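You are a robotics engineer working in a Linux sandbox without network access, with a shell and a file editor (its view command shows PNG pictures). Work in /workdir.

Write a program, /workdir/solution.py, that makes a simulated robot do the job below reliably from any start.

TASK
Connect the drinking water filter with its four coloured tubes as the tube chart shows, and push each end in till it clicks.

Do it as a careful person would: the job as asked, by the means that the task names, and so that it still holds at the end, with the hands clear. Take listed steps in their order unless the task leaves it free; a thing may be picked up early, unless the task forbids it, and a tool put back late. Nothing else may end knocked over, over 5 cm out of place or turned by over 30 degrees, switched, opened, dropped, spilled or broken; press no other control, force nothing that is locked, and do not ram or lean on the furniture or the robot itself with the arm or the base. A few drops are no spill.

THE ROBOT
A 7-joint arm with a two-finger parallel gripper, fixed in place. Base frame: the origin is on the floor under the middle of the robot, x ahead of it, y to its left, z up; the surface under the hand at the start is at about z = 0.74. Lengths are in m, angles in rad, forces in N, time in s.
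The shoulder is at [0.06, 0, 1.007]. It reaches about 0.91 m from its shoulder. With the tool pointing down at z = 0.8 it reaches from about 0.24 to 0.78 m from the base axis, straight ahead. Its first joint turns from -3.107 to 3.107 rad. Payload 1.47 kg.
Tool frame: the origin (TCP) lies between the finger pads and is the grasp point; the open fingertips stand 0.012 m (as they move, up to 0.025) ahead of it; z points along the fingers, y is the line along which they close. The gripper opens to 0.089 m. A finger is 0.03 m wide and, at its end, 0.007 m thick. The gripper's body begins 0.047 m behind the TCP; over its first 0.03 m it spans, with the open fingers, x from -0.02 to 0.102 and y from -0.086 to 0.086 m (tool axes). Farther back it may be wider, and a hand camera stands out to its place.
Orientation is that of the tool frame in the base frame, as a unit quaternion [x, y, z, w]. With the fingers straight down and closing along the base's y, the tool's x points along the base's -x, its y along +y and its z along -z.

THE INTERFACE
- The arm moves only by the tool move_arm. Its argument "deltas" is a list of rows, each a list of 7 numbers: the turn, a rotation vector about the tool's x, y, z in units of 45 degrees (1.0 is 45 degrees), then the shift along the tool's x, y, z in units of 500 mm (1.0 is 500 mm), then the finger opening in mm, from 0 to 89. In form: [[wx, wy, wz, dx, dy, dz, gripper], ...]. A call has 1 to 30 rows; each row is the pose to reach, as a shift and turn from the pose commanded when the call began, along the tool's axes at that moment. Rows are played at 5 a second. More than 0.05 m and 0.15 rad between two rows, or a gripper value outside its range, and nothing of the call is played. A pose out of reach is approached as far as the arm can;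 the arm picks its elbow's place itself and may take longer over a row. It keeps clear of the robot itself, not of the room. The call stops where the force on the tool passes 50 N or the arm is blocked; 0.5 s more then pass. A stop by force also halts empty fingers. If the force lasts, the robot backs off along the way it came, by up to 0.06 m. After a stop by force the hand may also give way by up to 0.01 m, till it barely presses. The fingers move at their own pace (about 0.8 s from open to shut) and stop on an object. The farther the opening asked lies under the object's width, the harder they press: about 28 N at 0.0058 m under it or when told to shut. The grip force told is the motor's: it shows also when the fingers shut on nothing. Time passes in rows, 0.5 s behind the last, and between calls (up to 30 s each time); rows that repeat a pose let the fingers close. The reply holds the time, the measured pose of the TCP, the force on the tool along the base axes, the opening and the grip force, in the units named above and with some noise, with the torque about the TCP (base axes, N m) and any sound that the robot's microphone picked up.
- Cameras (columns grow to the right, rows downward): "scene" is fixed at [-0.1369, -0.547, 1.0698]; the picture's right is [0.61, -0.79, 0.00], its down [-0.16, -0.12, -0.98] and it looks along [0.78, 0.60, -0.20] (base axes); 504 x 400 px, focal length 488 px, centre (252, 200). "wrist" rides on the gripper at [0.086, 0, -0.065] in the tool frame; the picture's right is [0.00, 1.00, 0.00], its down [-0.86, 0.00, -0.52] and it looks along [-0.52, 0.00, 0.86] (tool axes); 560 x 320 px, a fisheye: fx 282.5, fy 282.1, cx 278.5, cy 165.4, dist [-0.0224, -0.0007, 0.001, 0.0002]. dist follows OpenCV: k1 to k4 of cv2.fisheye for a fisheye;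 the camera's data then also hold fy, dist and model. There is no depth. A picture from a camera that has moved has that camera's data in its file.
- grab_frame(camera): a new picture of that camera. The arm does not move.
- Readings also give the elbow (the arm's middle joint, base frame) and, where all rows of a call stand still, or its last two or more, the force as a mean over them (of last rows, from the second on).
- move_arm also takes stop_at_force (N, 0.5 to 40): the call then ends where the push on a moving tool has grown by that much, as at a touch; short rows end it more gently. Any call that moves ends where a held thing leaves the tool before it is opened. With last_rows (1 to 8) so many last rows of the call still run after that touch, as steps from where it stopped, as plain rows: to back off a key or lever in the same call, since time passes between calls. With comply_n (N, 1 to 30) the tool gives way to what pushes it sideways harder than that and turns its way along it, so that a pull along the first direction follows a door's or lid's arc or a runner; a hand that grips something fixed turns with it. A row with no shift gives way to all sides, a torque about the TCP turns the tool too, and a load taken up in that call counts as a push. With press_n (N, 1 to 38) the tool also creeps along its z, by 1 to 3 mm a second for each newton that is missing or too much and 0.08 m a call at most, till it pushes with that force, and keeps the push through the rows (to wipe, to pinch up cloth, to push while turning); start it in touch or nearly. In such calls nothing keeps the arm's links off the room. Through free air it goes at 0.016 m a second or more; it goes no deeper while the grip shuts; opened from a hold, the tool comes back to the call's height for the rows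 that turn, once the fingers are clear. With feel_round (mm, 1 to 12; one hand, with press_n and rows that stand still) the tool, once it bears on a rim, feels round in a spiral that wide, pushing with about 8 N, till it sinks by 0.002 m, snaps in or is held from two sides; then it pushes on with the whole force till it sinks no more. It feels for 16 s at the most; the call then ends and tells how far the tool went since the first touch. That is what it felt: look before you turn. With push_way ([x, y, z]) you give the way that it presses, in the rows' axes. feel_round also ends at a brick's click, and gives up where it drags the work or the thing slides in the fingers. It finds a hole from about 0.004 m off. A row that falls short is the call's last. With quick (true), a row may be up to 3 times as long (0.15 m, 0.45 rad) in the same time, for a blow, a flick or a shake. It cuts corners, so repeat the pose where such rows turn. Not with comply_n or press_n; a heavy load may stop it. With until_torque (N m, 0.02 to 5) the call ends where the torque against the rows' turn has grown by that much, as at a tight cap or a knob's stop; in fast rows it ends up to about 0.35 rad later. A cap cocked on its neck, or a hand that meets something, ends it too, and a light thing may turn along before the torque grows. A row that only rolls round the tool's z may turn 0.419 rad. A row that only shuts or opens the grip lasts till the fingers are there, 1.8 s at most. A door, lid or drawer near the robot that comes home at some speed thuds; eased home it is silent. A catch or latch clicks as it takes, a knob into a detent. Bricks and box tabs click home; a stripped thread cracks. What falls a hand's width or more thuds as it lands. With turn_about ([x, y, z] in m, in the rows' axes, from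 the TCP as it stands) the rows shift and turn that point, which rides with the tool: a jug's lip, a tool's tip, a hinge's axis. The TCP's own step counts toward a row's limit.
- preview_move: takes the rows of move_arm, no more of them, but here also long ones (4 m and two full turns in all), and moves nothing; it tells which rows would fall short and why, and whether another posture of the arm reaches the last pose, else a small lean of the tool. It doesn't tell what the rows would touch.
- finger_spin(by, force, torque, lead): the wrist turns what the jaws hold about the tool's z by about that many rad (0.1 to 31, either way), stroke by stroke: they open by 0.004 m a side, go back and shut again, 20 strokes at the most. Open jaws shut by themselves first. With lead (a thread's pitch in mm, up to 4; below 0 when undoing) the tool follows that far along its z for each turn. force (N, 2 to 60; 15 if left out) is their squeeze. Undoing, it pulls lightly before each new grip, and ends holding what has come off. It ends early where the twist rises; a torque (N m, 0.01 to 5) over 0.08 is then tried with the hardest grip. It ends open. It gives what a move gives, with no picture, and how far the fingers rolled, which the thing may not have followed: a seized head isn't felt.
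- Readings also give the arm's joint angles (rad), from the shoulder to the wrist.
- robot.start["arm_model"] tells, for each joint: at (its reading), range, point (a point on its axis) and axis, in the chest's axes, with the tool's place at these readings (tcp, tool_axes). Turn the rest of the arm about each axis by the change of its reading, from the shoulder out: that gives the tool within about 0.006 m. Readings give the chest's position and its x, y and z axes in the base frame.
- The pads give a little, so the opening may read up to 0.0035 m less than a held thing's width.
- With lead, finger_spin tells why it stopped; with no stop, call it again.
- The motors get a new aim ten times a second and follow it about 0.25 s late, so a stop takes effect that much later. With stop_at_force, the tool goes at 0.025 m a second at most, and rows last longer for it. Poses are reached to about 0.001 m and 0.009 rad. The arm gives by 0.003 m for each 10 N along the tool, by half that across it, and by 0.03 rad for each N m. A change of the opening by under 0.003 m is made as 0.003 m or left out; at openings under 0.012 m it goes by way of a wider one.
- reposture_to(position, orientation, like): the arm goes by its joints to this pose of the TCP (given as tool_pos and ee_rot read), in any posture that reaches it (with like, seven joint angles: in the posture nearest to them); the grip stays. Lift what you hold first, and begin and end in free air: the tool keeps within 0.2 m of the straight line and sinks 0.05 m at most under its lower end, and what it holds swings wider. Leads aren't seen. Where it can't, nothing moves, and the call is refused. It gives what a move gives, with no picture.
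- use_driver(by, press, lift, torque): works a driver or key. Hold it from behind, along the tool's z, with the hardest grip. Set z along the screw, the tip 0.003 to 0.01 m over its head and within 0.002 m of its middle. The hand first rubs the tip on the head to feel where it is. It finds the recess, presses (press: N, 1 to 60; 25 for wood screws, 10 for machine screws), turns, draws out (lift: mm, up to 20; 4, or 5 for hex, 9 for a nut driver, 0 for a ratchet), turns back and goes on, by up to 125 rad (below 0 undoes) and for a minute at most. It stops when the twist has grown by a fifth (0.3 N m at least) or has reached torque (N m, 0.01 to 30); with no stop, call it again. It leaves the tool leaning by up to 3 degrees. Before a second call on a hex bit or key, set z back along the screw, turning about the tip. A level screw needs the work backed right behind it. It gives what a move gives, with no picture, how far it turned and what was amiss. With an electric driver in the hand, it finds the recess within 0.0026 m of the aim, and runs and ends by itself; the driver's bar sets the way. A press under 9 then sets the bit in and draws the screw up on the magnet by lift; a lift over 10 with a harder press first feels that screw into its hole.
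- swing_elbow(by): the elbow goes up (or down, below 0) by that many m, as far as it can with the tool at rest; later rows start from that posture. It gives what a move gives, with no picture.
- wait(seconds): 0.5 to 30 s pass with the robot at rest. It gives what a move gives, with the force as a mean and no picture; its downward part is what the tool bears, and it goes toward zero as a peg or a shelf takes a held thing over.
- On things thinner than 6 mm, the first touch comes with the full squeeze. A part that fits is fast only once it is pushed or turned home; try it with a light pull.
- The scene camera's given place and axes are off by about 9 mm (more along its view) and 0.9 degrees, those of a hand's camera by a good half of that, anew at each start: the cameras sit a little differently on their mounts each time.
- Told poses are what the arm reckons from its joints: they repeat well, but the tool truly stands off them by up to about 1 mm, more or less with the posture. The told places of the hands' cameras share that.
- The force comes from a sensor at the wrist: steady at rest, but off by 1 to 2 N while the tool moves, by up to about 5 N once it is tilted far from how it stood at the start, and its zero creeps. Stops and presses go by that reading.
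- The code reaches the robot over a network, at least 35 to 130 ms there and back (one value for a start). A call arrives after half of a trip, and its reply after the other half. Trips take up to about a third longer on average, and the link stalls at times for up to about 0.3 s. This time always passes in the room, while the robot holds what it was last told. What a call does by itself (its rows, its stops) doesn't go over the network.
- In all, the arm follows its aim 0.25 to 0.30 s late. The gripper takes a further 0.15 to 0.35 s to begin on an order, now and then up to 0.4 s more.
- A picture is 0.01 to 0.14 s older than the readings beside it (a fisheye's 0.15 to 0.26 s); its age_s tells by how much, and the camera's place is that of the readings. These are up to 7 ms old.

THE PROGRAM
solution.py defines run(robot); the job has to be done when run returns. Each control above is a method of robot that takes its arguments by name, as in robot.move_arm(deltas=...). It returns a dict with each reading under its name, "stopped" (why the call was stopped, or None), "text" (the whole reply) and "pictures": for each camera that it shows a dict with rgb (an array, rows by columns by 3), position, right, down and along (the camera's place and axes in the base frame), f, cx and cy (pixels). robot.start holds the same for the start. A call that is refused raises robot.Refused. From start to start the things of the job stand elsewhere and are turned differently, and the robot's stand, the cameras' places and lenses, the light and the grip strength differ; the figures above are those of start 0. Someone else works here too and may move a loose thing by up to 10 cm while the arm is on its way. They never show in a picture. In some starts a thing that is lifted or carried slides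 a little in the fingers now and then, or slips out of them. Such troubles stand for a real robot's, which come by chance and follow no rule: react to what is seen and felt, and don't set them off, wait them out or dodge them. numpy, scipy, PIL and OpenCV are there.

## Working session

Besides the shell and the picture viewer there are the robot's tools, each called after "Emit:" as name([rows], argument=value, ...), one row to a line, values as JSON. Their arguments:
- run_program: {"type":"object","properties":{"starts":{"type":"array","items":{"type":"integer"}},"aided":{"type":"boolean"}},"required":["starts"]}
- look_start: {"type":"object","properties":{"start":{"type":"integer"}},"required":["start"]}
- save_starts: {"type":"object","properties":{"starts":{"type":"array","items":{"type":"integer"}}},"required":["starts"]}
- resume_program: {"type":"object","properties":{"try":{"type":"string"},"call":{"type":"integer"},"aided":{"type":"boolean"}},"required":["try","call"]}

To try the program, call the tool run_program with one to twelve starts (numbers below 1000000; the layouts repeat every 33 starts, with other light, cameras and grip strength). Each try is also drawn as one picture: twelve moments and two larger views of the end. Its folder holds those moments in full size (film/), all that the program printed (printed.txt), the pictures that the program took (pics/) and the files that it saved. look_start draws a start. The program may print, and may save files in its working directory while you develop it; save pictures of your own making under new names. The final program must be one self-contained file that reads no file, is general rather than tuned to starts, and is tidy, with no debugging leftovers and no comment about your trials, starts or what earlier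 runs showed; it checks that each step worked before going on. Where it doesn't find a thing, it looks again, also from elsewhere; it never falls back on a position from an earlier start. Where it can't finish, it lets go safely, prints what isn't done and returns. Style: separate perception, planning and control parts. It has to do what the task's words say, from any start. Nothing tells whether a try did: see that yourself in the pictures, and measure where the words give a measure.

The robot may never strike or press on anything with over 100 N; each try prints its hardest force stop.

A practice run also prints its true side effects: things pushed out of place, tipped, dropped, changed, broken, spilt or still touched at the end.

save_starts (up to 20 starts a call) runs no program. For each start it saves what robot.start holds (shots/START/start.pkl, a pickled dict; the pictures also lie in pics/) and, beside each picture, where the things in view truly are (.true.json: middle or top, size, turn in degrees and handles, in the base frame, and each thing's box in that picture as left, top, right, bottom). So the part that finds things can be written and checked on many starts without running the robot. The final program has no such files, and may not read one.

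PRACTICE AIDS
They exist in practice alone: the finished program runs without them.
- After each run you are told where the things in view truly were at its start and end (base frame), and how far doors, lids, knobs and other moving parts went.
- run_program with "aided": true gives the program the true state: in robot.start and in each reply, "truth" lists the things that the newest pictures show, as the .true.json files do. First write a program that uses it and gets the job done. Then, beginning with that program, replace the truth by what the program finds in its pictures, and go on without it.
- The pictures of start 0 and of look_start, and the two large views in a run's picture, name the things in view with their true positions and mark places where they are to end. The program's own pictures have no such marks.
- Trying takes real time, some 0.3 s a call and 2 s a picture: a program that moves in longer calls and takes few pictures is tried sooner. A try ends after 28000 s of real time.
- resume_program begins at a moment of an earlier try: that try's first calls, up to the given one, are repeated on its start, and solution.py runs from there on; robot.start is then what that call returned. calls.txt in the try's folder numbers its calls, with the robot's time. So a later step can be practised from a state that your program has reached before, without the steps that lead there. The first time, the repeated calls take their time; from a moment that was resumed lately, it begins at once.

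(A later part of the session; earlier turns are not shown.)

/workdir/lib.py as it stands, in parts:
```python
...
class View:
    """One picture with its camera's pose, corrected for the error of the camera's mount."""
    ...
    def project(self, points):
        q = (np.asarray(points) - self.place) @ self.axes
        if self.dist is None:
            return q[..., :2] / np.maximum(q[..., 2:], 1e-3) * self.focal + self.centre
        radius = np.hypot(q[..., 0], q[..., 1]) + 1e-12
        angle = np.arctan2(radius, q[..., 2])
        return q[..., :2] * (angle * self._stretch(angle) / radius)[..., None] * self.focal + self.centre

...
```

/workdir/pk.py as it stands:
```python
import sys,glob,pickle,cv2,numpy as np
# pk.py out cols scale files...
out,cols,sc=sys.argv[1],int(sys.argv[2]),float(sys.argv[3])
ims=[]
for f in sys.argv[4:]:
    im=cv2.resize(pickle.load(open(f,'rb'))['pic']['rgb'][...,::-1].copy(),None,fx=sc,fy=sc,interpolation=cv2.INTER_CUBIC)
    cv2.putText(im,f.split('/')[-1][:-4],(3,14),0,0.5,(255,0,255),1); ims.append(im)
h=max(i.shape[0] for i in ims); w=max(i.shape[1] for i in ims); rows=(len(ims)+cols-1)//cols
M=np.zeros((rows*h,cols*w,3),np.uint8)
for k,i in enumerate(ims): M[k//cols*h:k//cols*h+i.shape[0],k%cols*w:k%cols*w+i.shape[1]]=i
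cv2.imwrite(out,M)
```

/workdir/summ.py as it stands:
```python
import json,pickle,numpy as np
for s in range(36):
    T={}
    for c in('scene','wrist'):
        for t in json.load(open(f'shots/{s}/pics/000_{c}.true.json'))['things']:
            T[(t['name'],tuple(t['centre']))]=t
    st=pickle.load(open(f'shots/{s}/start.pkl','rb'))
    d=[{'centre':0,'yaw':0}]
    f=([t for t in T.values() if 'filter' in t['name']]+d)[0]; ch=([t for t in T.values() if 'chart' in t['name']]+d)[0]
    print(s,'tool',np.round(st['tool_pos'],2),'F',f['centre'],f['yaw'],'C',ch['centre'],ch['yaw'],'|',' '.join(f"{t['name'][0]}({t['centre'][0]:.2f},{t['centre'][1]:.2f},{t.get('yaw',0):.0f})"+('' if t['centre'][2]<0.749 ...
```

```bash
cd /workdir && python3 summ.py; ls runs/008_start4 runs/005_start0 runs/007_start4 runs/004_start4
```

```text
0 tool [0.5  0.06 1.  ] F [0.552, 0.044, 0.778] -89.0 C [0.843, 0.081, 0.873] -91.0 | r(0.61,-0.30,-63) r(0.63,-0.34,-63) y(0.62,0.36,-100) y(0.62,0.32,-103) g(0.49,-0.21,-61) g(0.51,-0.25,-61) b(0.46,0.48,-71) b(0.47,0.44,-71)
1 tool [ 0.44 -0.12  1.06] F [0.593, -0.001, 0.778] -87.0 C 0 0 | r(0.57,-0.41,-102) r(0.56,-0.45,-102) y(0.39,0.25,-113) y(0.37,0.21,-113) g(0.43,-0.25,-90) g(0.43,-0.29,-90) b(0.63,0.40,-114) b(0.61,0.36,-114)
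2 tool [0.38 0.09 1.11] F [0.546, 0.051, 0.778] -87.0 C 0 0 | r(0.53,-0.34,-73) r(0.54,-0.38,-73) y(0.58,0.35,-66) y(0.59,0.31,-66) g(0.47,-0.23,-60) g(0.49,-0.27,-60) b(0.57,0.48,-135) b(0.53,0.45,-133)
3 tool [ 0.45 -0.3   1.04] F [0.552, 0.047, 0.778] -87.0 C 0 0 | r(0.40,-0.26,-88) r(0.40,-0.30,-88) y(0.49,0.35,-83) y(0.50,0.31,-83) g(0.53,-0.21,-110) g(0.52,-0.25,-110) b(0.55,0.45,-69) b(0.56,0.41,-69)
4 tool [ 0.46 -0.14  1.04] F [0.549, 0.005, 0.778] -88.0 C 0 0 | r(0.44,-0.37,-76) r(0.46,-0.41,-76) y(0.46,0.30,-72) y(0.47,0.26,-71) g(0.36,-0.23,-89) g(0.36,-0.27,-89) b(0.38,0.37,-90) b(0.38,0.33,-91)
5 tool [0.38 0.37 1.11] F 0 0 C 0 0 | r(0.47,-0.28,-100) r(0.47,-0.32,-100) y(0.48,0.32,-85) y(0.48,0.27,-85) g(0.56,-0.26,-87) g(0.56,-0.30,-88) b(0.59,0.36,-112) b(0.57,0.32,-112)
6 tool [ 0.41 -0.22  1.09] F 0 0 C 0 0 | r(0.41,-0.19,-121) r(0.38,-0.23,-121) y(0.48,0.39,-114) y(0.46,0.35,-114) g(0.50,-0.19,-103) g(0.49,-0.24,-103) b(0.48,0.52,-82) b(0.48,0.47,-82)
7 tool [ 0.43 -0.08  1.11] F [0.618, 0.11, 0.778] -91.0 C 0 0 | r(0.57,-0.30,-52) r(0.59,-0.34,-52) y(0.40,0.37,-57) y(0.42,0.33,-57) g(0.45,-0.05,-101) g(0.44,-0.10,-101) b(0.52,0.53,-53) b(0.55,0.49,-53)
8 tool [0.37 0.12 1.09] F [0.611, 0.091, 0.778] -92.0 C 0 0 | r(0.52,-0.28,-83) r(0.52,-0.33,-83) y(0.49,0.40,-104) y(0.48,0.36,-104) g(0.64,-0.18,-124) g(0.62,-0.22,-124) b(0.53,0.47,-60) b(0.55,0.43,-61)
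9 tool [ 0.39 -0.05  1.06] F [0.561, -0.002, 0.778] -85.0 C 0 0 | r(0.58,-0.37,-65) r(0.60,-0.41,-65) y(0.38,0.17,-111) y(0.36,0.13,-114) g(0.43,-0.27,-99) g(0.42,-0.31,-99) b(0.59,0.44,-97) b(0.58,0.39,-97)
10 tool [0.44 0.25 1.1 ] F [0.629, 0.112, 0.778] -90.0 C 0 0 | r(0.66,-0.33,-44) r(0.67,-0.35,-56) y(0.48,0.41,-73) y(0.50,0.36,-73) g(0.55,-0.17,-111) g(0.54,-0.22,-110) b(0.51,0.53,-76) b(0.52,0.49,-76)
11 tool [0.45 0.12 1.02] F [0.542, 0.008, 0.778] -90.0 C [0.816, -0.007, 0.873] -97.0 | r(0.40,-0.24,-80) r(0.40,-0.29,-80) y(0.36,0.27,-59) y(0.38,0.23,-61) g(0.48,-0.29,-93) g(0.48,-0.33,-93) b(0.46,0.29,-86) b(0.47,0.24,-84)
12 tool [0.51 0.09 1.03] F [0.674, -0.049, 0.778] -90.0 C 0 0 | r(0.56,-0.42,-113) r(0.54,-0.47,-113) y(0.44,0.13,-96) y(0.44,0.09,-96) g(0.41,-0.21,-85) g(0.42,-0.25,-85) b(0.53,0.24,-67) b(0.54,0.20,-67)
13 tool [ 0.29 -0.29  1.07] F 0 0 C 0 0 | r(0.40,-0.31,-104) r(0.39,-0.35,-104) y(0.38,0.24,-69) y(0.39,0.20,-69) g(0.40,-0.18,-95) g(0.40,-0.22,-95) b(0.49,0.37,-79) b(0.50,0.33,-80)
14 tool [0.38 0.07 1.06] F [0.593, -0.004, 0.778] -90.0 C 0 0 | r(0.38,-0.33,-77) r(0.39,-0.37,-78) y(0.40,0.27,-98) y(0.39,0.22,-100) g(0.56,-0.26,-127) g(0.53,-0.30,-127) b(0.57,0.39,-126) b(0.55,0.35,-126)
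15 tool [0.43 0.18 1.04] F [0.623, 0.046, 0.778] -88.0 C 0 0 | r(0.45,-0.30,-66) r(0.46,-0.34,-66) y(0.50,0.34,-86) y(0.51,0.29,-86) g(0.55,-0.23,-74) g(0.56,-0.27,-74) b(0.40,0.33,-57) b(0.43,0.29,-58)
16 tool [0.4  0.03 1.08] F [0.593, -0.052, 0.778] -90.0 C 0 0 | r(0.37,-0.35,-86) r(0.38,-0.39,-86) y(0.37,0.15,-95) y(0.37,0.11,-95) g(0.40,-0.17,-64) g(0.42,-0.21,-63) b(0.42,0.31,-99) b(0.41,0.27,-99)
17 tool [ 0.43 -0.3   1.03] F [0.539, 0.004, 0.778] -93.0 C 0 0 | r(0.49,-0.38,-120) r(0.47,-0.41,-120) y(0.61,0.29,-113) y(0.59,0.26,-113) g(0.53,-0.24,-98) g(0.52,-0.29,-98) b(0.43,0.30,-120) b(0.41,0.26,-120)
18 tool [ 0.33 -0.3   1.03] F 0 0 C 0 0 | r(0.62,-0.36,-98) r(0.61,-0.40,-99) y(0.36,0.20,-63) y(0.38,0.17,-63) g(0.40,-0.26,-70) g(0.42,-0.30,-70) b(0.52,0.42,-91) b(0.52,0.38,-91)
19 tool [0.37 0.38 1.06] F 0 0 C 0 0 | r(0.63,-0.32,-78) r(0.64,-0.36,-79) y(0.62,0.36,-110) y(0.61,0.32,-110) g(0.46,-0.19,-123) g(0.44,-0.23,-123) b(0.46,0.34,-89) b(0.46,0.29,-89)
20 tool [0.46 0.04 1.05] F [0.586, 0.001, 0.778] -89.0 C [0.84, -0.008, 0.873] -83.0 | r(0.41,-0.27,-88) r(0.41,-0.32,-89) y(0.44,0.32,-80) y(0.44,0.28,-82) g(0.38,-0.15,-61) g(0.40,-0.19,-60) b(0.56,0.35,-61)z0.753 b(0.57,0.32,-69)
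21 tool [ 0.39 -0.01  1.05] F [0.567, -0.01, 0.778] -93.0 C 0 0 | r(0.52,-0.38,-72) r(0.53,-0.42,-72) y(0.38,0.25,-93) y(0.38,0.20,-93) g(0.53,-0.28,-78) g(0.54,-0.32,-78) b(0.63,0.44,-118) b(0.61,0.40,-118)
22 tool [0.39 0.06 1.08] F [0.61, -0.054, 0.778] -92.0 C 0 0 | r(0.48,-0.35,-72) r(0.49,-0.40,-72) y(0.70,0.24,-126) y(0.67,0.21,-126) g(0.45,-0.22,-97) g(0.45,-0.26,-97) b(0.44,0.22,-89) b(0.44,0.18,-89)
23 tool [0.37 0.16 1.05] F [0.582, -0.051, 0.778] -82.0 C 0 0 | r(0.47,-0.43,-76) r(0.48,-0.47,-77) y(0.43,0.25,-102) y(0.42,0.21,-102) g(0.52,-0.33,-109) g(0.51,-0.37,-113) b(0.62,0.34,-90) b(0.62,0.30,-90)
24 tool [0.41 0.14 1.06] F [0.57, 0.002, 0.778] -93.0 C 0 0 | r(0.63,-0.39,-103) r(0.62,-0.43,-103) y(0.61,0.30,-89) y(0.61,0.26,-89) g(0.47,-0.27,-122) g(0.45,-0.30,-122) b(0.48,0.44,-94) b(0.48,0.39,-94)
25 tool [0.41 0.22 1.06] F 0 0 C 0 0 | r(0.40,-0.40,-93) r(0.40,-0.45,-93) y(0.39,0.15,-90) y(0.39,0.11,-90) g(0.49,-0.40,-91) g(0.49,-0.45,-91) b(0.54,0.34,-101) b(0.54,0.30,-101)
26 tool [0.42 0.   1.09] F [0.657, 0.049, 0.778] -88.0 C 0 0 | r(0.52,-0.30,-73) r(0.53,-0.34,-73) y(0.58,0.35,-83) y(0.59,0.30,-83) g(0.44,-0.10,-73) g(0.45,-0.15,-72) b(0.58,0.50,-103) b(0.57,0.45,-103)
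27 tool [ 0.36 -0.28  1.1 ] F 0 0 C 0 0 | r(0.47,-0.32,-71) r(0.48,-0.36,-71) y(0.39,0.28,-110) y(0.38,0.23,-110) g(0.41,-0.12,-84) g(0.41,-0.16,-87) b(0.43,0.36,-87) b(0.43,0.32,-87)
28 tool [0.41 0.35 1.06] F 0 0 C 0 0 | r(0.57,-0.27,-106) r(0.56,-0.31,-106) y(0.39,0.24,-129) y(0.37,0.21,-128) g(0.48,-0.22,-95) g(0.48,-0.26,-95) b(0.44,0.41,-99) b(0.43,0.37,-99)
29 tool [ 0.4  -0.22  1.04] F [0.637, 0.011, 0.778] -92.0 C 0 0 | r(0.48,-0.25,-96) r(0.48,-0.29,-96) y(0.49,0.27,-118) y(0.47,0.23,-120) g(0.64,-0.26,-105) g(0.63,-0.30,-105) b(0.51,0.38,-126) b(0.49,0.34,-126)
30 tool [ 0.4  -0.23  1.09] F [0.546, 0.039, 0.778] -91.0 C 0 0 | r(0.45,-0.31,-79) r(0.45,-0.35,-79) y(0.49,0.34,-84) y(0.50,0.30,-84) g(0.37,-0.08,-103) g(0.36,-0.12,-103) b(0.43,0.39,-123) b(0.41,0.36,-122)
31 tool [0.42 0.07 1.07] F [0.595, -0.012, 0.778] -90.0 C 0 0 | r(0.57,-0.36,-69) r(0.59,-0.41,-69) y(0.38,0.25,-101) y(0.38,0.21,-101) g(0.36,-0.13,-60) g(0.39,-0.17,-59) b(0.59,0.42,-118) b(0.57,0.38,-118)
32 tool [ 0.43 -0.18  1.01] F [0.548, -0.004, 0.778] -87.0 C 0 0 | r(0.47,-0.38,-117) r(0.46,-0.42,-117) y(0.58,0.30,-69) y(0.60,0.26,-69) g(0.55,-0.27,-101) g(0.54,-0.32,-101) b(0.43,0.36,-123) b(0.41,0.32,-123)
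33 tool [ 0.39 -0.06  1.1 ] F [0.552, 0.044, 0.778] -89.0 C 0 0 | r(0.61,-0.30,-63) r(0.63,-0.34,-63) y(0.62,0.36,-100) y(0.62,0.32,-103) g(0.49,-0.21,-61) g(0.51,-0.25,-61) b(0.46,0.48,-71) b(0.47,0.44,-71)
34 tool [ 0.45 -0.11  1.03] F [0.593, -0.001, 0.778] -87.0 C 0 0 | r(0.57,-0.41,-102) r(0.56,-0.45,-102) y(0.39,0.25,-113) y(0.37,0.21,-113) g(0.43,-0.25,-90) g(0.43,-0.29,-90) b(0.63,0.40,-114) b(0.61,0.36,-114)
35 tool [0.34 0.33 1.04] F [0.546, 0.051, 0.778] -87.0 C 0 0 | r(0.53,-0.34,-73) r(0.54,-0.38,-73) y(0.58,0.35,-66) y(0.59,0.31,-66) g(0.47,-0.23,-60) g(0.49,-0.27,-60) b(0.57,0.48,-135) b(0.53,0.45,-133)
runs/004_start4:
calls.txt
e1_wrist.pkl
e2_wrist.pkl
e3_wrist.pkl
e4_scene.pkl
e4_wrist.pkl
e5_scene.pkl
e5_wrist.pkl
e6_scene.pkl
e6_wrist.pkl
e7_scene.pkl
e7_wrist.pkl
film
film.png
p1_wrist.pkl
p2_wrist.pkl
p3_wrist.pkl
pics
printed.txt
solution.py

runs/005_start0:
c0_wrist.pkl
c1_wrist.pkl
c2_wrist.pkl
c3_wrist.pkl
c4_wrist.pkl
c5_wrist.pkl
c6_wrist.pkl
c7_wrist.pkl
calls.txt
e4_scene.pkl
e5_scene.pkl
e6_scene.pkl
e7_scene.pkl
e8_scene.pkl
e9_scene.pkl
film
film.png
pics
printed.txt
solution.py

runs/007_start4:
001_v_wrist.pkl
002_v_wrist.pkl
003_v_wrist.pkl
004_v_wrist.pkl
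005_v_wrist.pkl
006_pre_wrist.pkl
007_pre_wrist.pkl
008_held_wrist.pkl
009_held_scene.pkl
010_held_wrist.pkl
011_held_scene.pkl
012_held_wrist.pkl
013_held_scene.pkl
014_held_wrist.pkl
015_held_scene.pkl
016_in_wrist.pkl
017_in_scene.pkl
calls.txt
film
film.png
pics
printed.txt
solution.py

runs/008_start4:
001_v_wrist.pkl
002_v_wrist.pkl
003_v_wrist.pkl
004_v_wrist.pkl
005_v_wrist.pkl
006_v_wrist.pkl
007_held_wrist.pkl
008_held_scene.pkl
009_held_wrist.pkl
010_held_scene.pkl
011_held_wrist.pkl
012_held_scene.pkl
013_in_wrist.pkl
014_out_wrist.pkl
015_out_scene.pkl
016_held_wrist.pkl
017_held_scene.pkl
018_held_wrist.pkl
019_held_scene.pkl
020_held_wrist.pkl
021_held_scene.pkl
022_in_wrist.pkl
023_out_wrist.pkl
024_out_scene.pkl
calls.txt
film
film.png
pics
printed.txt
solution.py
```

View /workdir/start0/pics/000_scene.png

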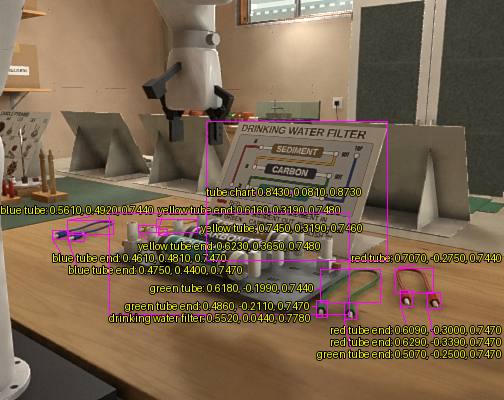

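View /workdir/start0/pics/000_wrist.png

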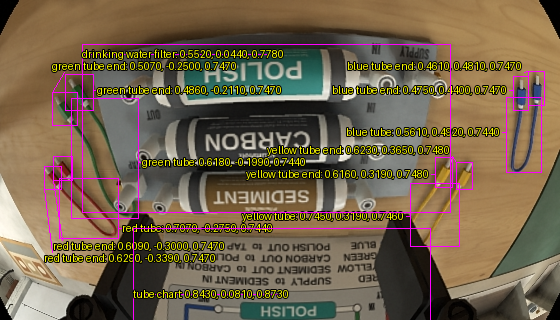

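```bash
cd /workdir && cat > t8.py <<'E'
import json,pickle,numpy as np,cv2
ims=[]
for s in range(33):
    st=pickle.load(open(f'shots/{s}/start.pkl','rb'))
    T=json.load(open(f'shots/{s}/pics/000_scene.true.json'))['things']
    ch=[t for t in T if 'chart' in t['name']]
    im=st['pictures']['scene']['rgb']
    if ch:
        b=ch[0]['box']; c=im[max(0,b[1]):b[3],max(0,b[0]):b[2]]
    else: c=im[90:300,130:400]
    c=cv2.resize(c[...,::-1],(210,160),interpolation=cv2.INTER_AREA); cv2.putText(c,str(s),(2,12),0,.45,(255,0,255),1); ims.append(c)
while len(ims)%7: ims.append(0*ims[0])
cv2.imwrite('viz/charts.png',np.vstack([np.hstack(ims[i:i+7]) for i in range(0,len(ims),7)]))
E
python3 t8.py; cat shots/0/pics/000_scene.true.json | head -c 1200
```

```text
{"time_s": 0.0, "things": [{"name": "red tube", "centre": [0.707, -0.275, 0.744], "corners": [[0.767, -0.261, 0.743], [0.748, -0.234, 0.743], [0.632, -0.288, 0.747], [0.652, -0.327, 0.747]], "top_z": 0.748, "box": [395, 268, 433, 293]}, {"name": "red tube end", "centre": [0.609, -0.3, 0.747], "size": [0.017, 0.015, 0.041], "yaw": -63.0, "tilt": 90, "foot_top_z": [0.74, 0.755], "box": [400, 290, 412, 306]}, {"name": "red tube end", "centre": [0.629, -0.339, 0.747], "size": [0.017, 0.015, 0.041], "yaw": -63.0, "tilt": 90, "foot_top_z": [0.74, 0.755], "box": [427, 292, 440, 308]}, {"name": "yellow tube", "centre": [0.745, 0.319, 0.746], "corners": [[0.832, 0.325, 0.746], [0.648, 0.36, 0.748], [0.641, 0.313, 0.748], [0.826, 0.288, 0.755]], "top_z": 0.755, "box": [156, 219, 197, 232]}, {"name": "yellow tube end", "centre": [0.623, 0.365, 0.748], "size": [0.017, 0.015, 0.041], "yaw": -100.0, "tilt": 90, "foot_top_z": [0.739, 0.757], "box": [138, 225, 156, 232]}, {"name": "yellow tube end", "centre": [0.616, 0.319, 0.748], "size":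 [0.017, 0.015, 0.041], "yaw": -103.0, "tilt": 91, "foot_top_z": [0.739, 0.758], "box": [158, 229, 167, 235]}, {"name": "green tube", "centre": [0.618, -0.199, 0
```

View /workdir/viz/charts.png

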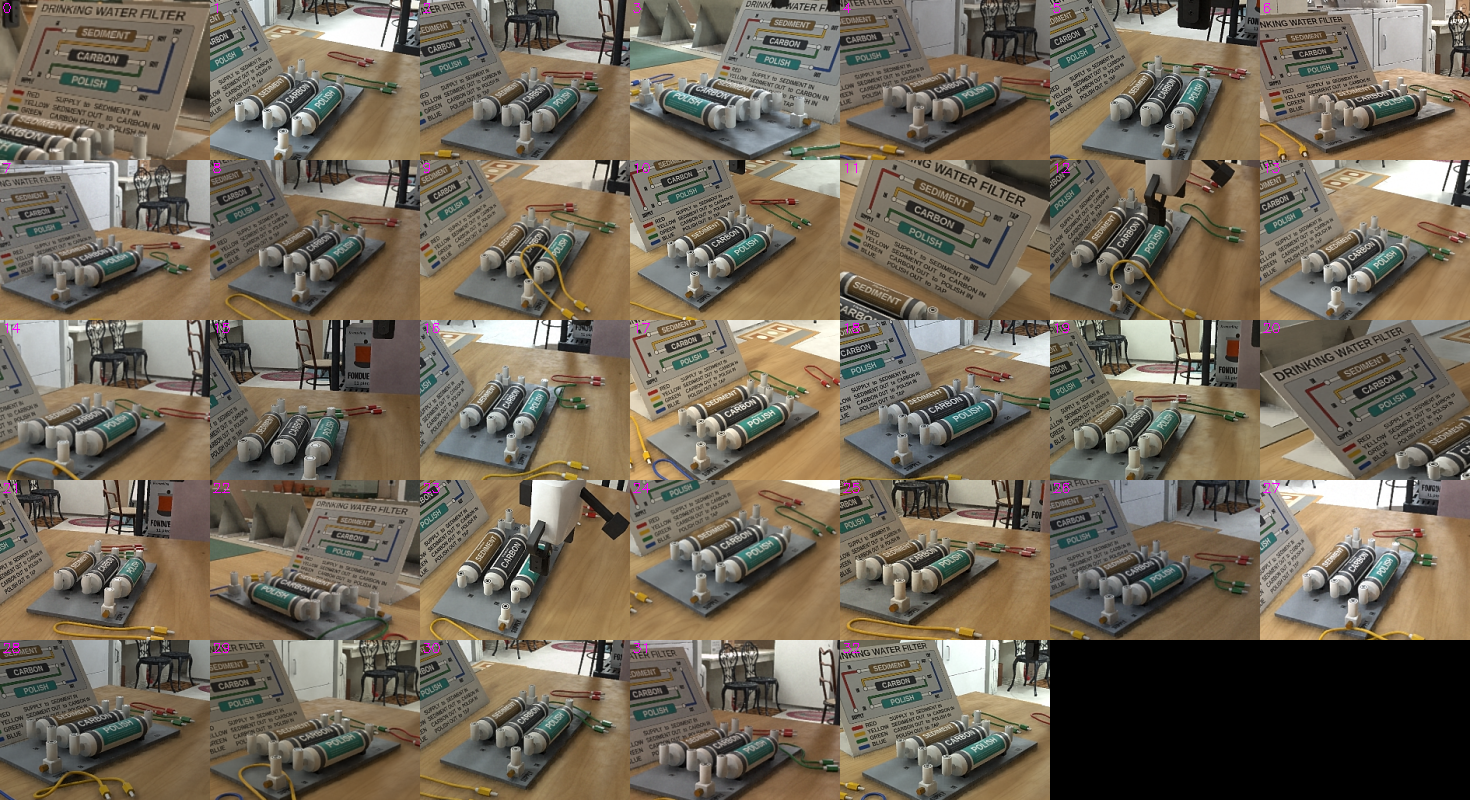

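```bash
cd /workdir && python3 pk.py viz/a.png 2 1.2 runs/007_start4/006_pre_wrist.pkl runs/008_start4/011_held_wrist.pkl runs/008_start4/023_out_wrist.pkl runs/008_start4/021_held_scene.pkl; python3 - <<'E'
import pickle
st=pickle.load(open('/workdir/shots/0/start.pkl','rb'))
print(st['arm_model'])
E
```

```text
{'at': [1.62839, -0.54542, -1.24774, 2.04797, -0.53355, 1.32191, -2.56546], 'range': [[-3.05433, 3.05433], [-2.02458, 2.05949], [-3.05433, 3.05433], [-0.05236, 3.15905], [-3.05433, 3.05433], [-1.65806, 3.10669], [-3.05433, 3.05433]], 'point': [[0.06, 0.0, 0.0], [0.06, 0.0, 0.0], [0.0688, -0.1517, 0.2505], [0.1176, -0.1347, 0.2591], [0.4314, 0.0218, 0.2395], [0.4314, 0.0218, 0.2395], [0.4952, 0.063, 0.1425]], 'axis': [[0.0, 0.0, 1.0], [-0.9983, -0.0576, 0.0], [0.0299, -0.5179, 0.8549], [-0.3636, 0.7911, 0.4919], [0.8133, 0.527, -0.2464], [-0.5441, 0.839, -0.0012], [0.0006, -0.001, -1.0]], 'slides': [False, False, False, False, False, False, False], 'tcp': [0.4953, 0.0629, -0.0073], 'tool_axes': [[-1.0, 0.0009, -0.0006], [0.0009, 1.0, -0.001], [0.0006, -0.001, -1.0]]}
```

View /workdir/viz/a.png

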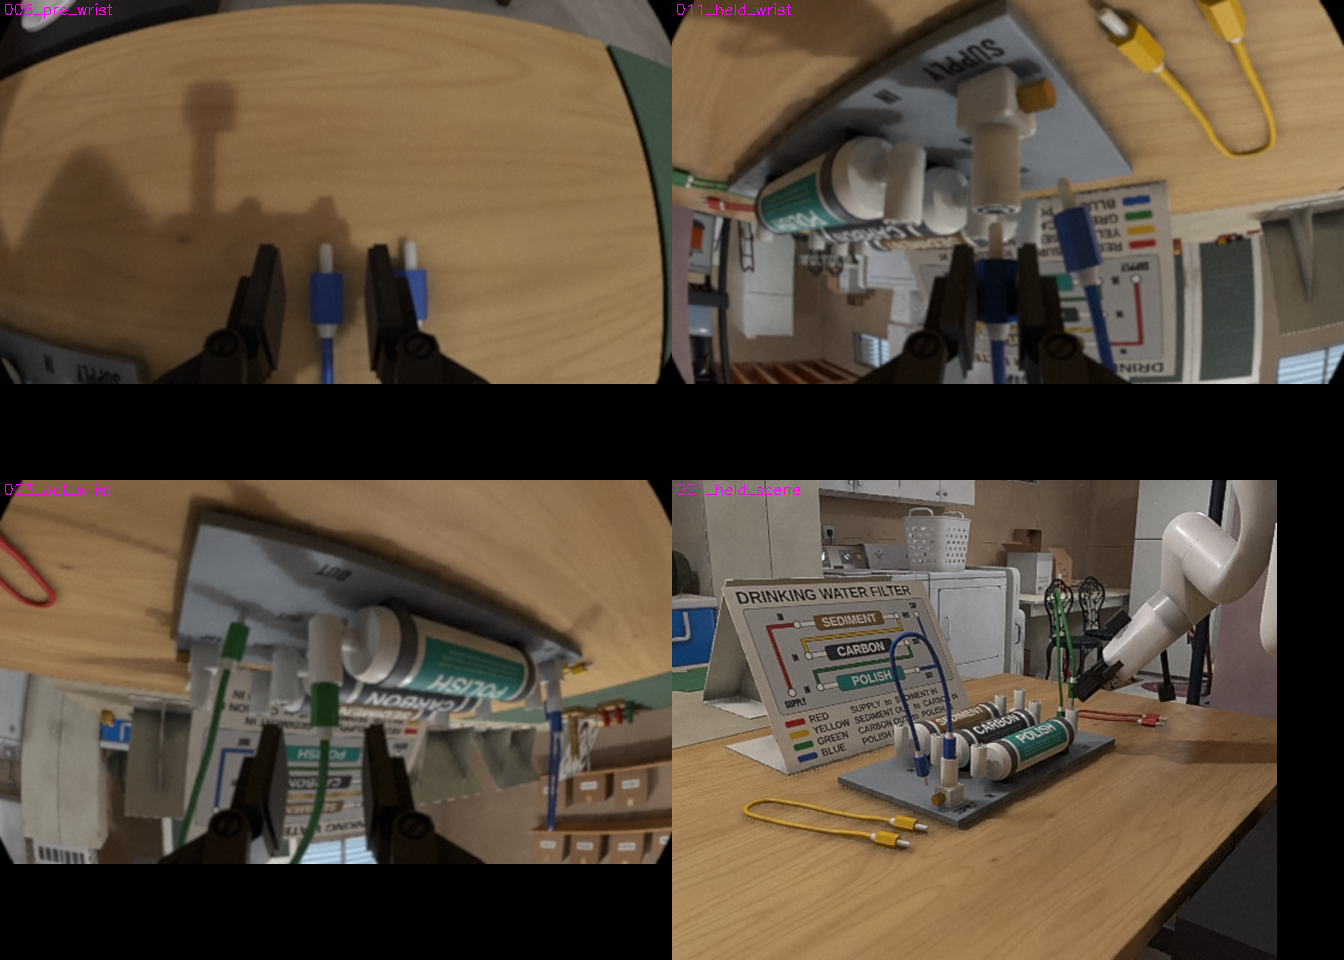

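```bash
cd /workdir && cat > t9.py <<'E'
from lib import *
import pickle,glob
def balls(w):
    b=[]
    for s in(-1,1):
        b+=[(x,s*(w/2+0.004),z,0.004) for x in(-0.011,0,0.011) for z in(0.021,0.012,0.003)]
        b+=[(x,s*(w/2+0.007),z,0.007) for x in(-0.008,0.008) for z in(-0.008,-0.02)]
        b+=[(0,s*(w/2+y),z,r) for y,z,r in((0.014,-0.035,0.016),(0.026,-0.055,0.018),(0.03,-0.08,0.02))]
    b+=[(0,y,z,r) for y in(-0.015,0.015) for z,r in((-0.075,0.024),(-0.11,0.039))]
    b+=[(0,0,z,0.045) for z in(-0.15,-0.19,-0.23)]
    b+=[(0.05,0,-0.12,0.014),(0.07,0,-0.105,0.014)]
    b+=[(x,y,z,0.014) for x,z in((0.089,-0.068),(0.103,-0.075),(0.085,-0.088)) for y in(-0.009,0.009)]
    return np.array(b)
ims=[]
L=[]
for s in range(36):
    st=pickle.load(open(f'shots/{s}/start.pkl','rb')); v=View(st['pictures']['scene']); p=np.array(st['tool_pos']); uv=v.project(p+[0,0,0.05])
    if 60<uv[0]<440 and 40<uv[1]<300: L.append((np.linalg.norm(p-v.place),v,p,Rotation.from_quat(st['ee_rot']).as_matrix(),st['gripper_width']))
L=sorted(L,key=lambda l:l[0])[:3]
for f in sorted(glob.glob('runs/00[578]*/*scene.pkl')):
    d=pickle.load(open(f,'rb')); v=View(d['pic']); uv=v.project(d['p']-d['R'][:,2]*0.06)
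    if 60<uv[0]<440 and 60<uv[1]<300: L.append((0,v,d['p'],d['R'],d.get('w',0.03)))
print(len(L))
L=L[:3]+L[3::2][:9]
for _,v,p,R,w in L:
    c=v.project(p+R@[0.03,0,-0.06]); D=np.linalg.norm(p-v.place); h=0.13*v.focal[0]/D; k=170/h
    M=np.array([[k,0,170-k*c[0]],[0,k,170-k*c[1]]]); im=cv2.warpAffine(v.rgb[...,::-1],M,(340,340),flags=cv2.INTER_CUBIC)
    im=(255*(im/255.)**0.6).astype(np.uint8)
    m=np.zeros((340,340),np.uint8)
    for b in balls(w):
        X=p+R@b[:3]; u=M@np.r_[v.project(X),1]; cv2.circle(m,(int(u[0]),int(u[1])),int(round(b[3]*v.focal[0]/((X-v.place)@v.axes[:,2])*k)),1,-1)
    cv2.drawContours(im,cv2.findContours(m,cv2.RETR_LIST,cv2.CHAIN_APPROX_NONE)[0],-1,(0,255,0),1)
    ims.append(im)
while len(ims)%4: ims.append(0*ims[0])
cv2.imwrite('viz/a.png',np.vstack([np.hstack(ims[i:i+4]) for i in range(0,len(ims),4)]))
E
python3 t9.py
```

```text
15
```

View /workdir/viz/a.png

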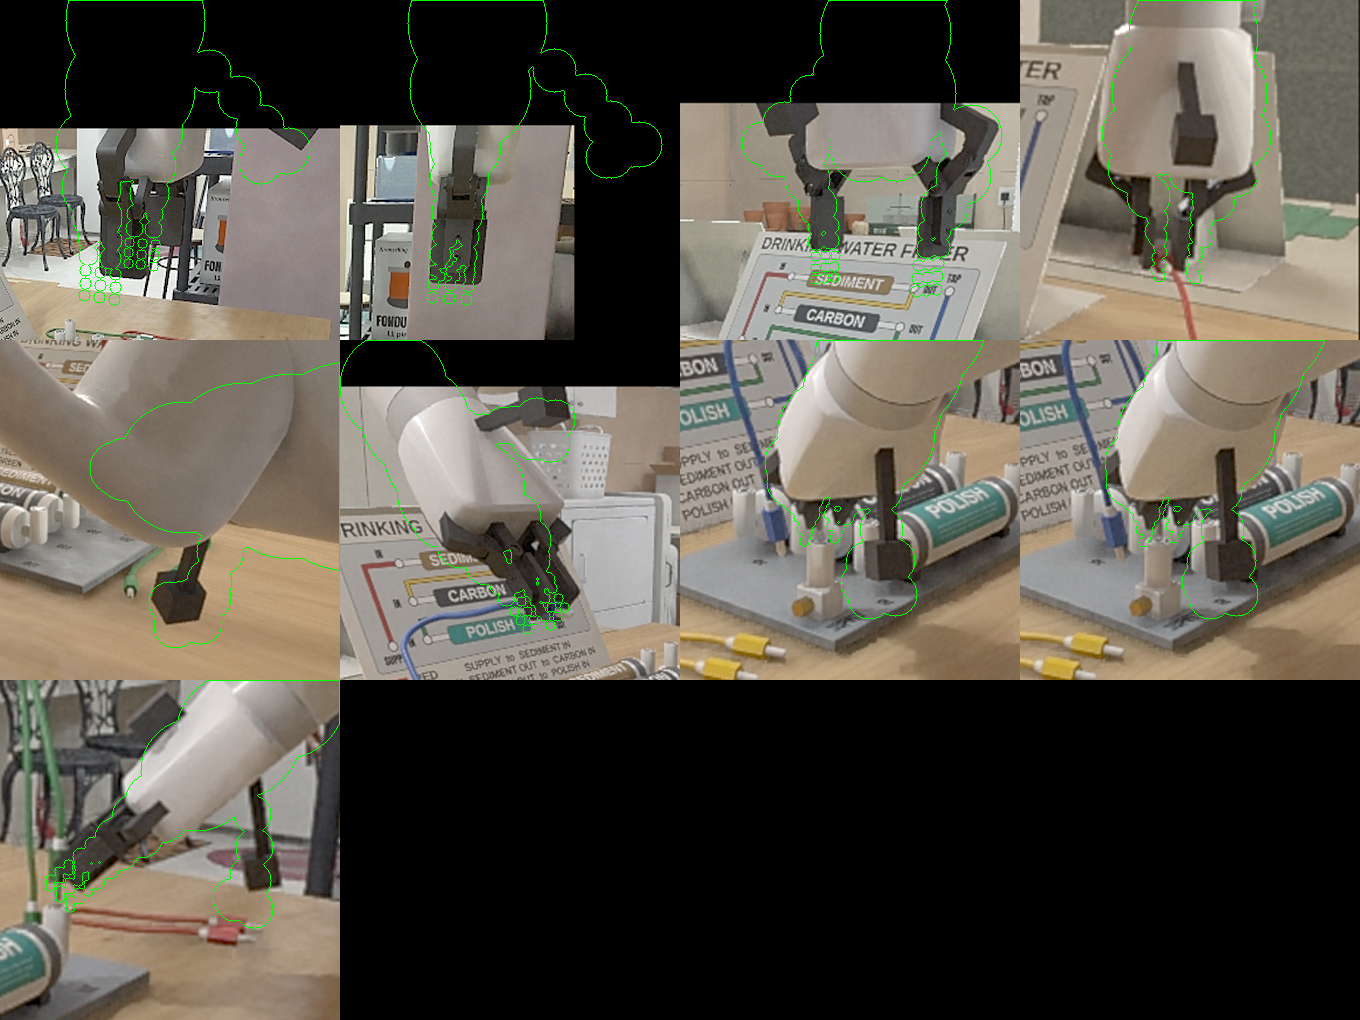

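```bash
cd /workdir && cat runs/008_start4/printed.txt | cut -c1-220 | sed -n 18,48p; python3 - <<'E'
import pickle,cv2,numpy as np
ims=[]
for f,c in (('runs/007_start4/006_pre_wrist.pkl',(272,245)),('runs/008_start4/011_held_wrist.pkl',(385,45)),('runs/008_start4/011_held_wrist.pkl',(270,225)),('runs/008_start4/020_held_wrist.pkl',(270,225))):
    im=pickle.load(open(f,'rb'))['pic']['rgb'][c[1]-45:c[1]+65,c[0]-40:c[0]+40,::-1]
    ims.append(cv2.resize(im,None,fx=4,fy=4,interpolation=cv2.INTER_CUBIC))
cv2.imwrite('viz/a.png',np.hstack(ims))
E
```

```text
[([0.441, 0.216, 1.001], -120.0, 12), ([0.42, 0.188, 1.021], -120.0, 1)]
t=44.3 [0.4514 0.1995 0.9386] err [-0.1  0.4  0.3] 0.006 F [-0.9, 0.1, 0.0] w 0.0167 q [-0.4 -0.5  1.1  2.5 -0.6  0.6 -1.5] el 1.2801 []
t=46.5 [0.4512 0.1993 0.8593] err [-0.3  0.2  0. ] 0.005 F [-1.1, 0.2, 0.3] w 0.0167 q [-0.9 -0.5  1.6  2.6 -0.7  0.4 -1.2] el 1.269 []
[([0.491, 0.216, 0.821], -120.0, 12), ([0.47, 0.189, 0.842], -120.0, 1)]
[0.4704 0.1881 0.8162]
t=47.7 [0.4514 0.1993 0.8547] err [-0.1  0.2  0.4] 0.005 F [-0.9, 0.0, 0.2] w 0.0167 q [-0.9 -0.5  1.6  2.6 -0.7  0.4 -1.2] el 1.266 []
t=48.7 [0.4511 0.1992 0.8525] err [-0.4  0.1  0.2] 0.005 F [-0.9, 0.2, 0.1] w 0.0167 q [-0.9 -0.5  1.6  2.6 -0.7  0.4 -1.2] el 1.266 []
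t=49.7 [0.4519 0.1989 0.851 ] err [ 0.4 -0.2  0.7] 0.006 F [1.1, -0.7, 2.1] w 0.0167 q [-0.9 -0.5  1.6  2.6 -0.7  0.4 -1.2] el 1.2639 []
t=50.7 [0.4519 0.199  0.85  ] err [ 0.4 -0.1  1.7] 0.006 F [0.8, -1.6, 4.7] w 0.0167 q [-0.9 -0.5  1.6  2.6 -0.7  0.4 -1.2] el 1.2631 []
t=51.7 [0.4518 0.1992 0.8495] err [0.3 0.1 3.2] 0.008 F [0.1, -2.4, 7.7] w 0.0167 q [-0.9 -0.5  1.6  2.6 -0.7  0.4 -1.2] el 1.263 []
t=52.7 [0.452  0.1993 0.8486] err [0.5 0.2 4.3] 0.008 F [-2.6, -2.0, 11.2] w 0.0167 q [-0.9 -0.5  1.6  2.6 -0.7  0.4 -1.2] el 1.262 []
t=53.7 [0.4516 0.1991 0.8449] err [0.1 0.  2.6] 0.005 F [-1.4, -1.4, 7.8] w 0.0167 q [-1.  -0.5  1.7  2.6 -0.7  0.4 -1.2] el 1.2609 []
t=54.8 [0.4516 0.1992 0.8444] err [0.1 0.1 4.1] 0.008 F [-3.2, -1.9, 11.5] w 0.0167 q [-1.  -0.5  1.7  2.6 -0.7  0.4 -1.2] el 1.2598 []
t=55.8 [0.4517 0.1993 0.8438] err [0.2 0.2 5.5] 0.010 F [-4.6, -2.7, 16.5] w 0.0167 q [-1.  -0.5  1.7  2.6 -0.7  0.4 -1.2] el 1.2592 []
t=56.8 [0.4518 0.1995 0.8433] err [0.3 0.4 7. ] 0.015 F [-5.9, -2.9, 19.7] w 0.0167 q [-1.  -0.5  1.7  2.6 -0.7  0.4 -1.2] el 1.2591 []
t=57.8 [0.452  0.1991 0.836 ] err [ 0.8 -0.2  2. ] 0.008 F [-4.2, -4.2, 25.3] w 0.0167 q [-1.  -0.6  1.7  2.6 -0.7  0.4 -1.2] el 1.2531 ['heard: snap']
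t=58.8 [0.4523 0.199  0.8342] err [ 1.1 -0.3  2.2] 0.007 F [-4.2, -4.1, 25.6] w 0.0167 q [-1.  -0.6  1.7  2.6 -0.7  0.4 -1.2] el 1.252 []
t=59.8 [0.4522 0.1991 0.8341] err [ 1.  -0.2  4.1] 0.011 F [-5.8, -4.7, 31.4] w 0.0167 q [-1.  -0.6  1.7  2.6 -0.7  0.4 -1.2] el 1.251 []
t=60.8 [0.4522 0.1991 0.834 ] err [ 1.  -0.2  6. ] 0.012 F [-7.2, -5.3, 37.0] w 0.0167 q [-1.  -0.6  1.7  2.6 -0.7  0.4 -1.2] el 1.251 []
[([0.49, 0.216, 0.801], -120.0, 12), ([0.471, 0.188, 0.822], -120.0, 0)]
t=63.1 [0.4527 0.1995 0.8341] err [0.5 0.4 0.1] 0.003 F [-0.9, 0.3, 0.4] w 0.0296 q [-1.  -0.6  1.7  2.5 -0.7  0.4 -1.2] el 1.251 []
t=64.8 [0.4012 0.2278 0.8779] err [ -0.9  -0.5 -11.2] 0.028 F [-0.9, 0.1, 0.3] w 0.0296 q [-0.5 -0.4  1.4  2.6 -0.6  0.6 -1.2] el 1.277 []
[([0.49, 0.216, 0.801], -120.0, 12), ([0.471, 0.188, 0.822], -120.0, 0)]
t=66.7 [0.401  0.2274 1.078 ] err [-0.2 -0.4  0.1] 0.003 F [-0.9, -0.3, 0.2] w 0.0296 q [-0.  -0.6  0.8  2.3 -0.4  1.  -1.7] el 1.27 []
t=73.3 [ 0.4005 -0.085   1.0949] err [0.2 0.2 0.8] 0.003 F [0.1, -0.1, -0.3] w 0.0296 q [-1.  -0.3  0.6  1.9  0.2  1.7 -0. ] el 1.2981 []
t=76.2 [ 0.4006 -0.1998  1.1009] err [0.6 0.2 0.9] 0.005 F [-0.1, 0.1, -0.2] w 0.0296 q [-1.3 -0.4  0.7  1.9  0.2  1.5  0.8] el 1.295 []
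t=81.0 [ 0.4315 -0.2249  0.9201] err [ 0.9 -0.2  0.8] 0.005 F [0.2, -0.6, -0.2] w 0.0329 q [-2.7 -0.9  2.   1.5  0.3  1.8  2.3] el 1.1719 []
t=82.4 [ 0.3808 -0.2252  0.79  ] err [ 0.2 -0.5  0.7] 0.006 F [0.1, -0.7, -0.1] w 0.0329 q [-2.7 -1.   2.1  1.8  0.4  1.5  2.3] el 1.1439 []
t=84.0 [ 0.3811 -0.225   0.7708] err [ 0.5 -0.3  1.5] 0.004 F [-0.1, -0.9, 0.0] w 0.0329 q [-2.7 -1.   2.1  1.8  0.4  1.5  2.3] el 1.134 []
t=86.0 [ 0.3811 -0.225   0.7708] err [ 0.5 -0.3  1.5] 0.004 F [0.0, -0.8, 0.1] w 0.0167 q [-2.7 -1.   2.1  1.8  0.4  1.5  2.3] el 1.134 []
t=88.7 [ 0.3811 -0.2248  1.0703] err [ 0.5 -0.1  1. ] 0.004 F [0.0, -0.9, -0.4] w 0.0167 q [-2.6 -0.7  1.7  1.5  0.1  2.   2.2] el 1.225 []
```

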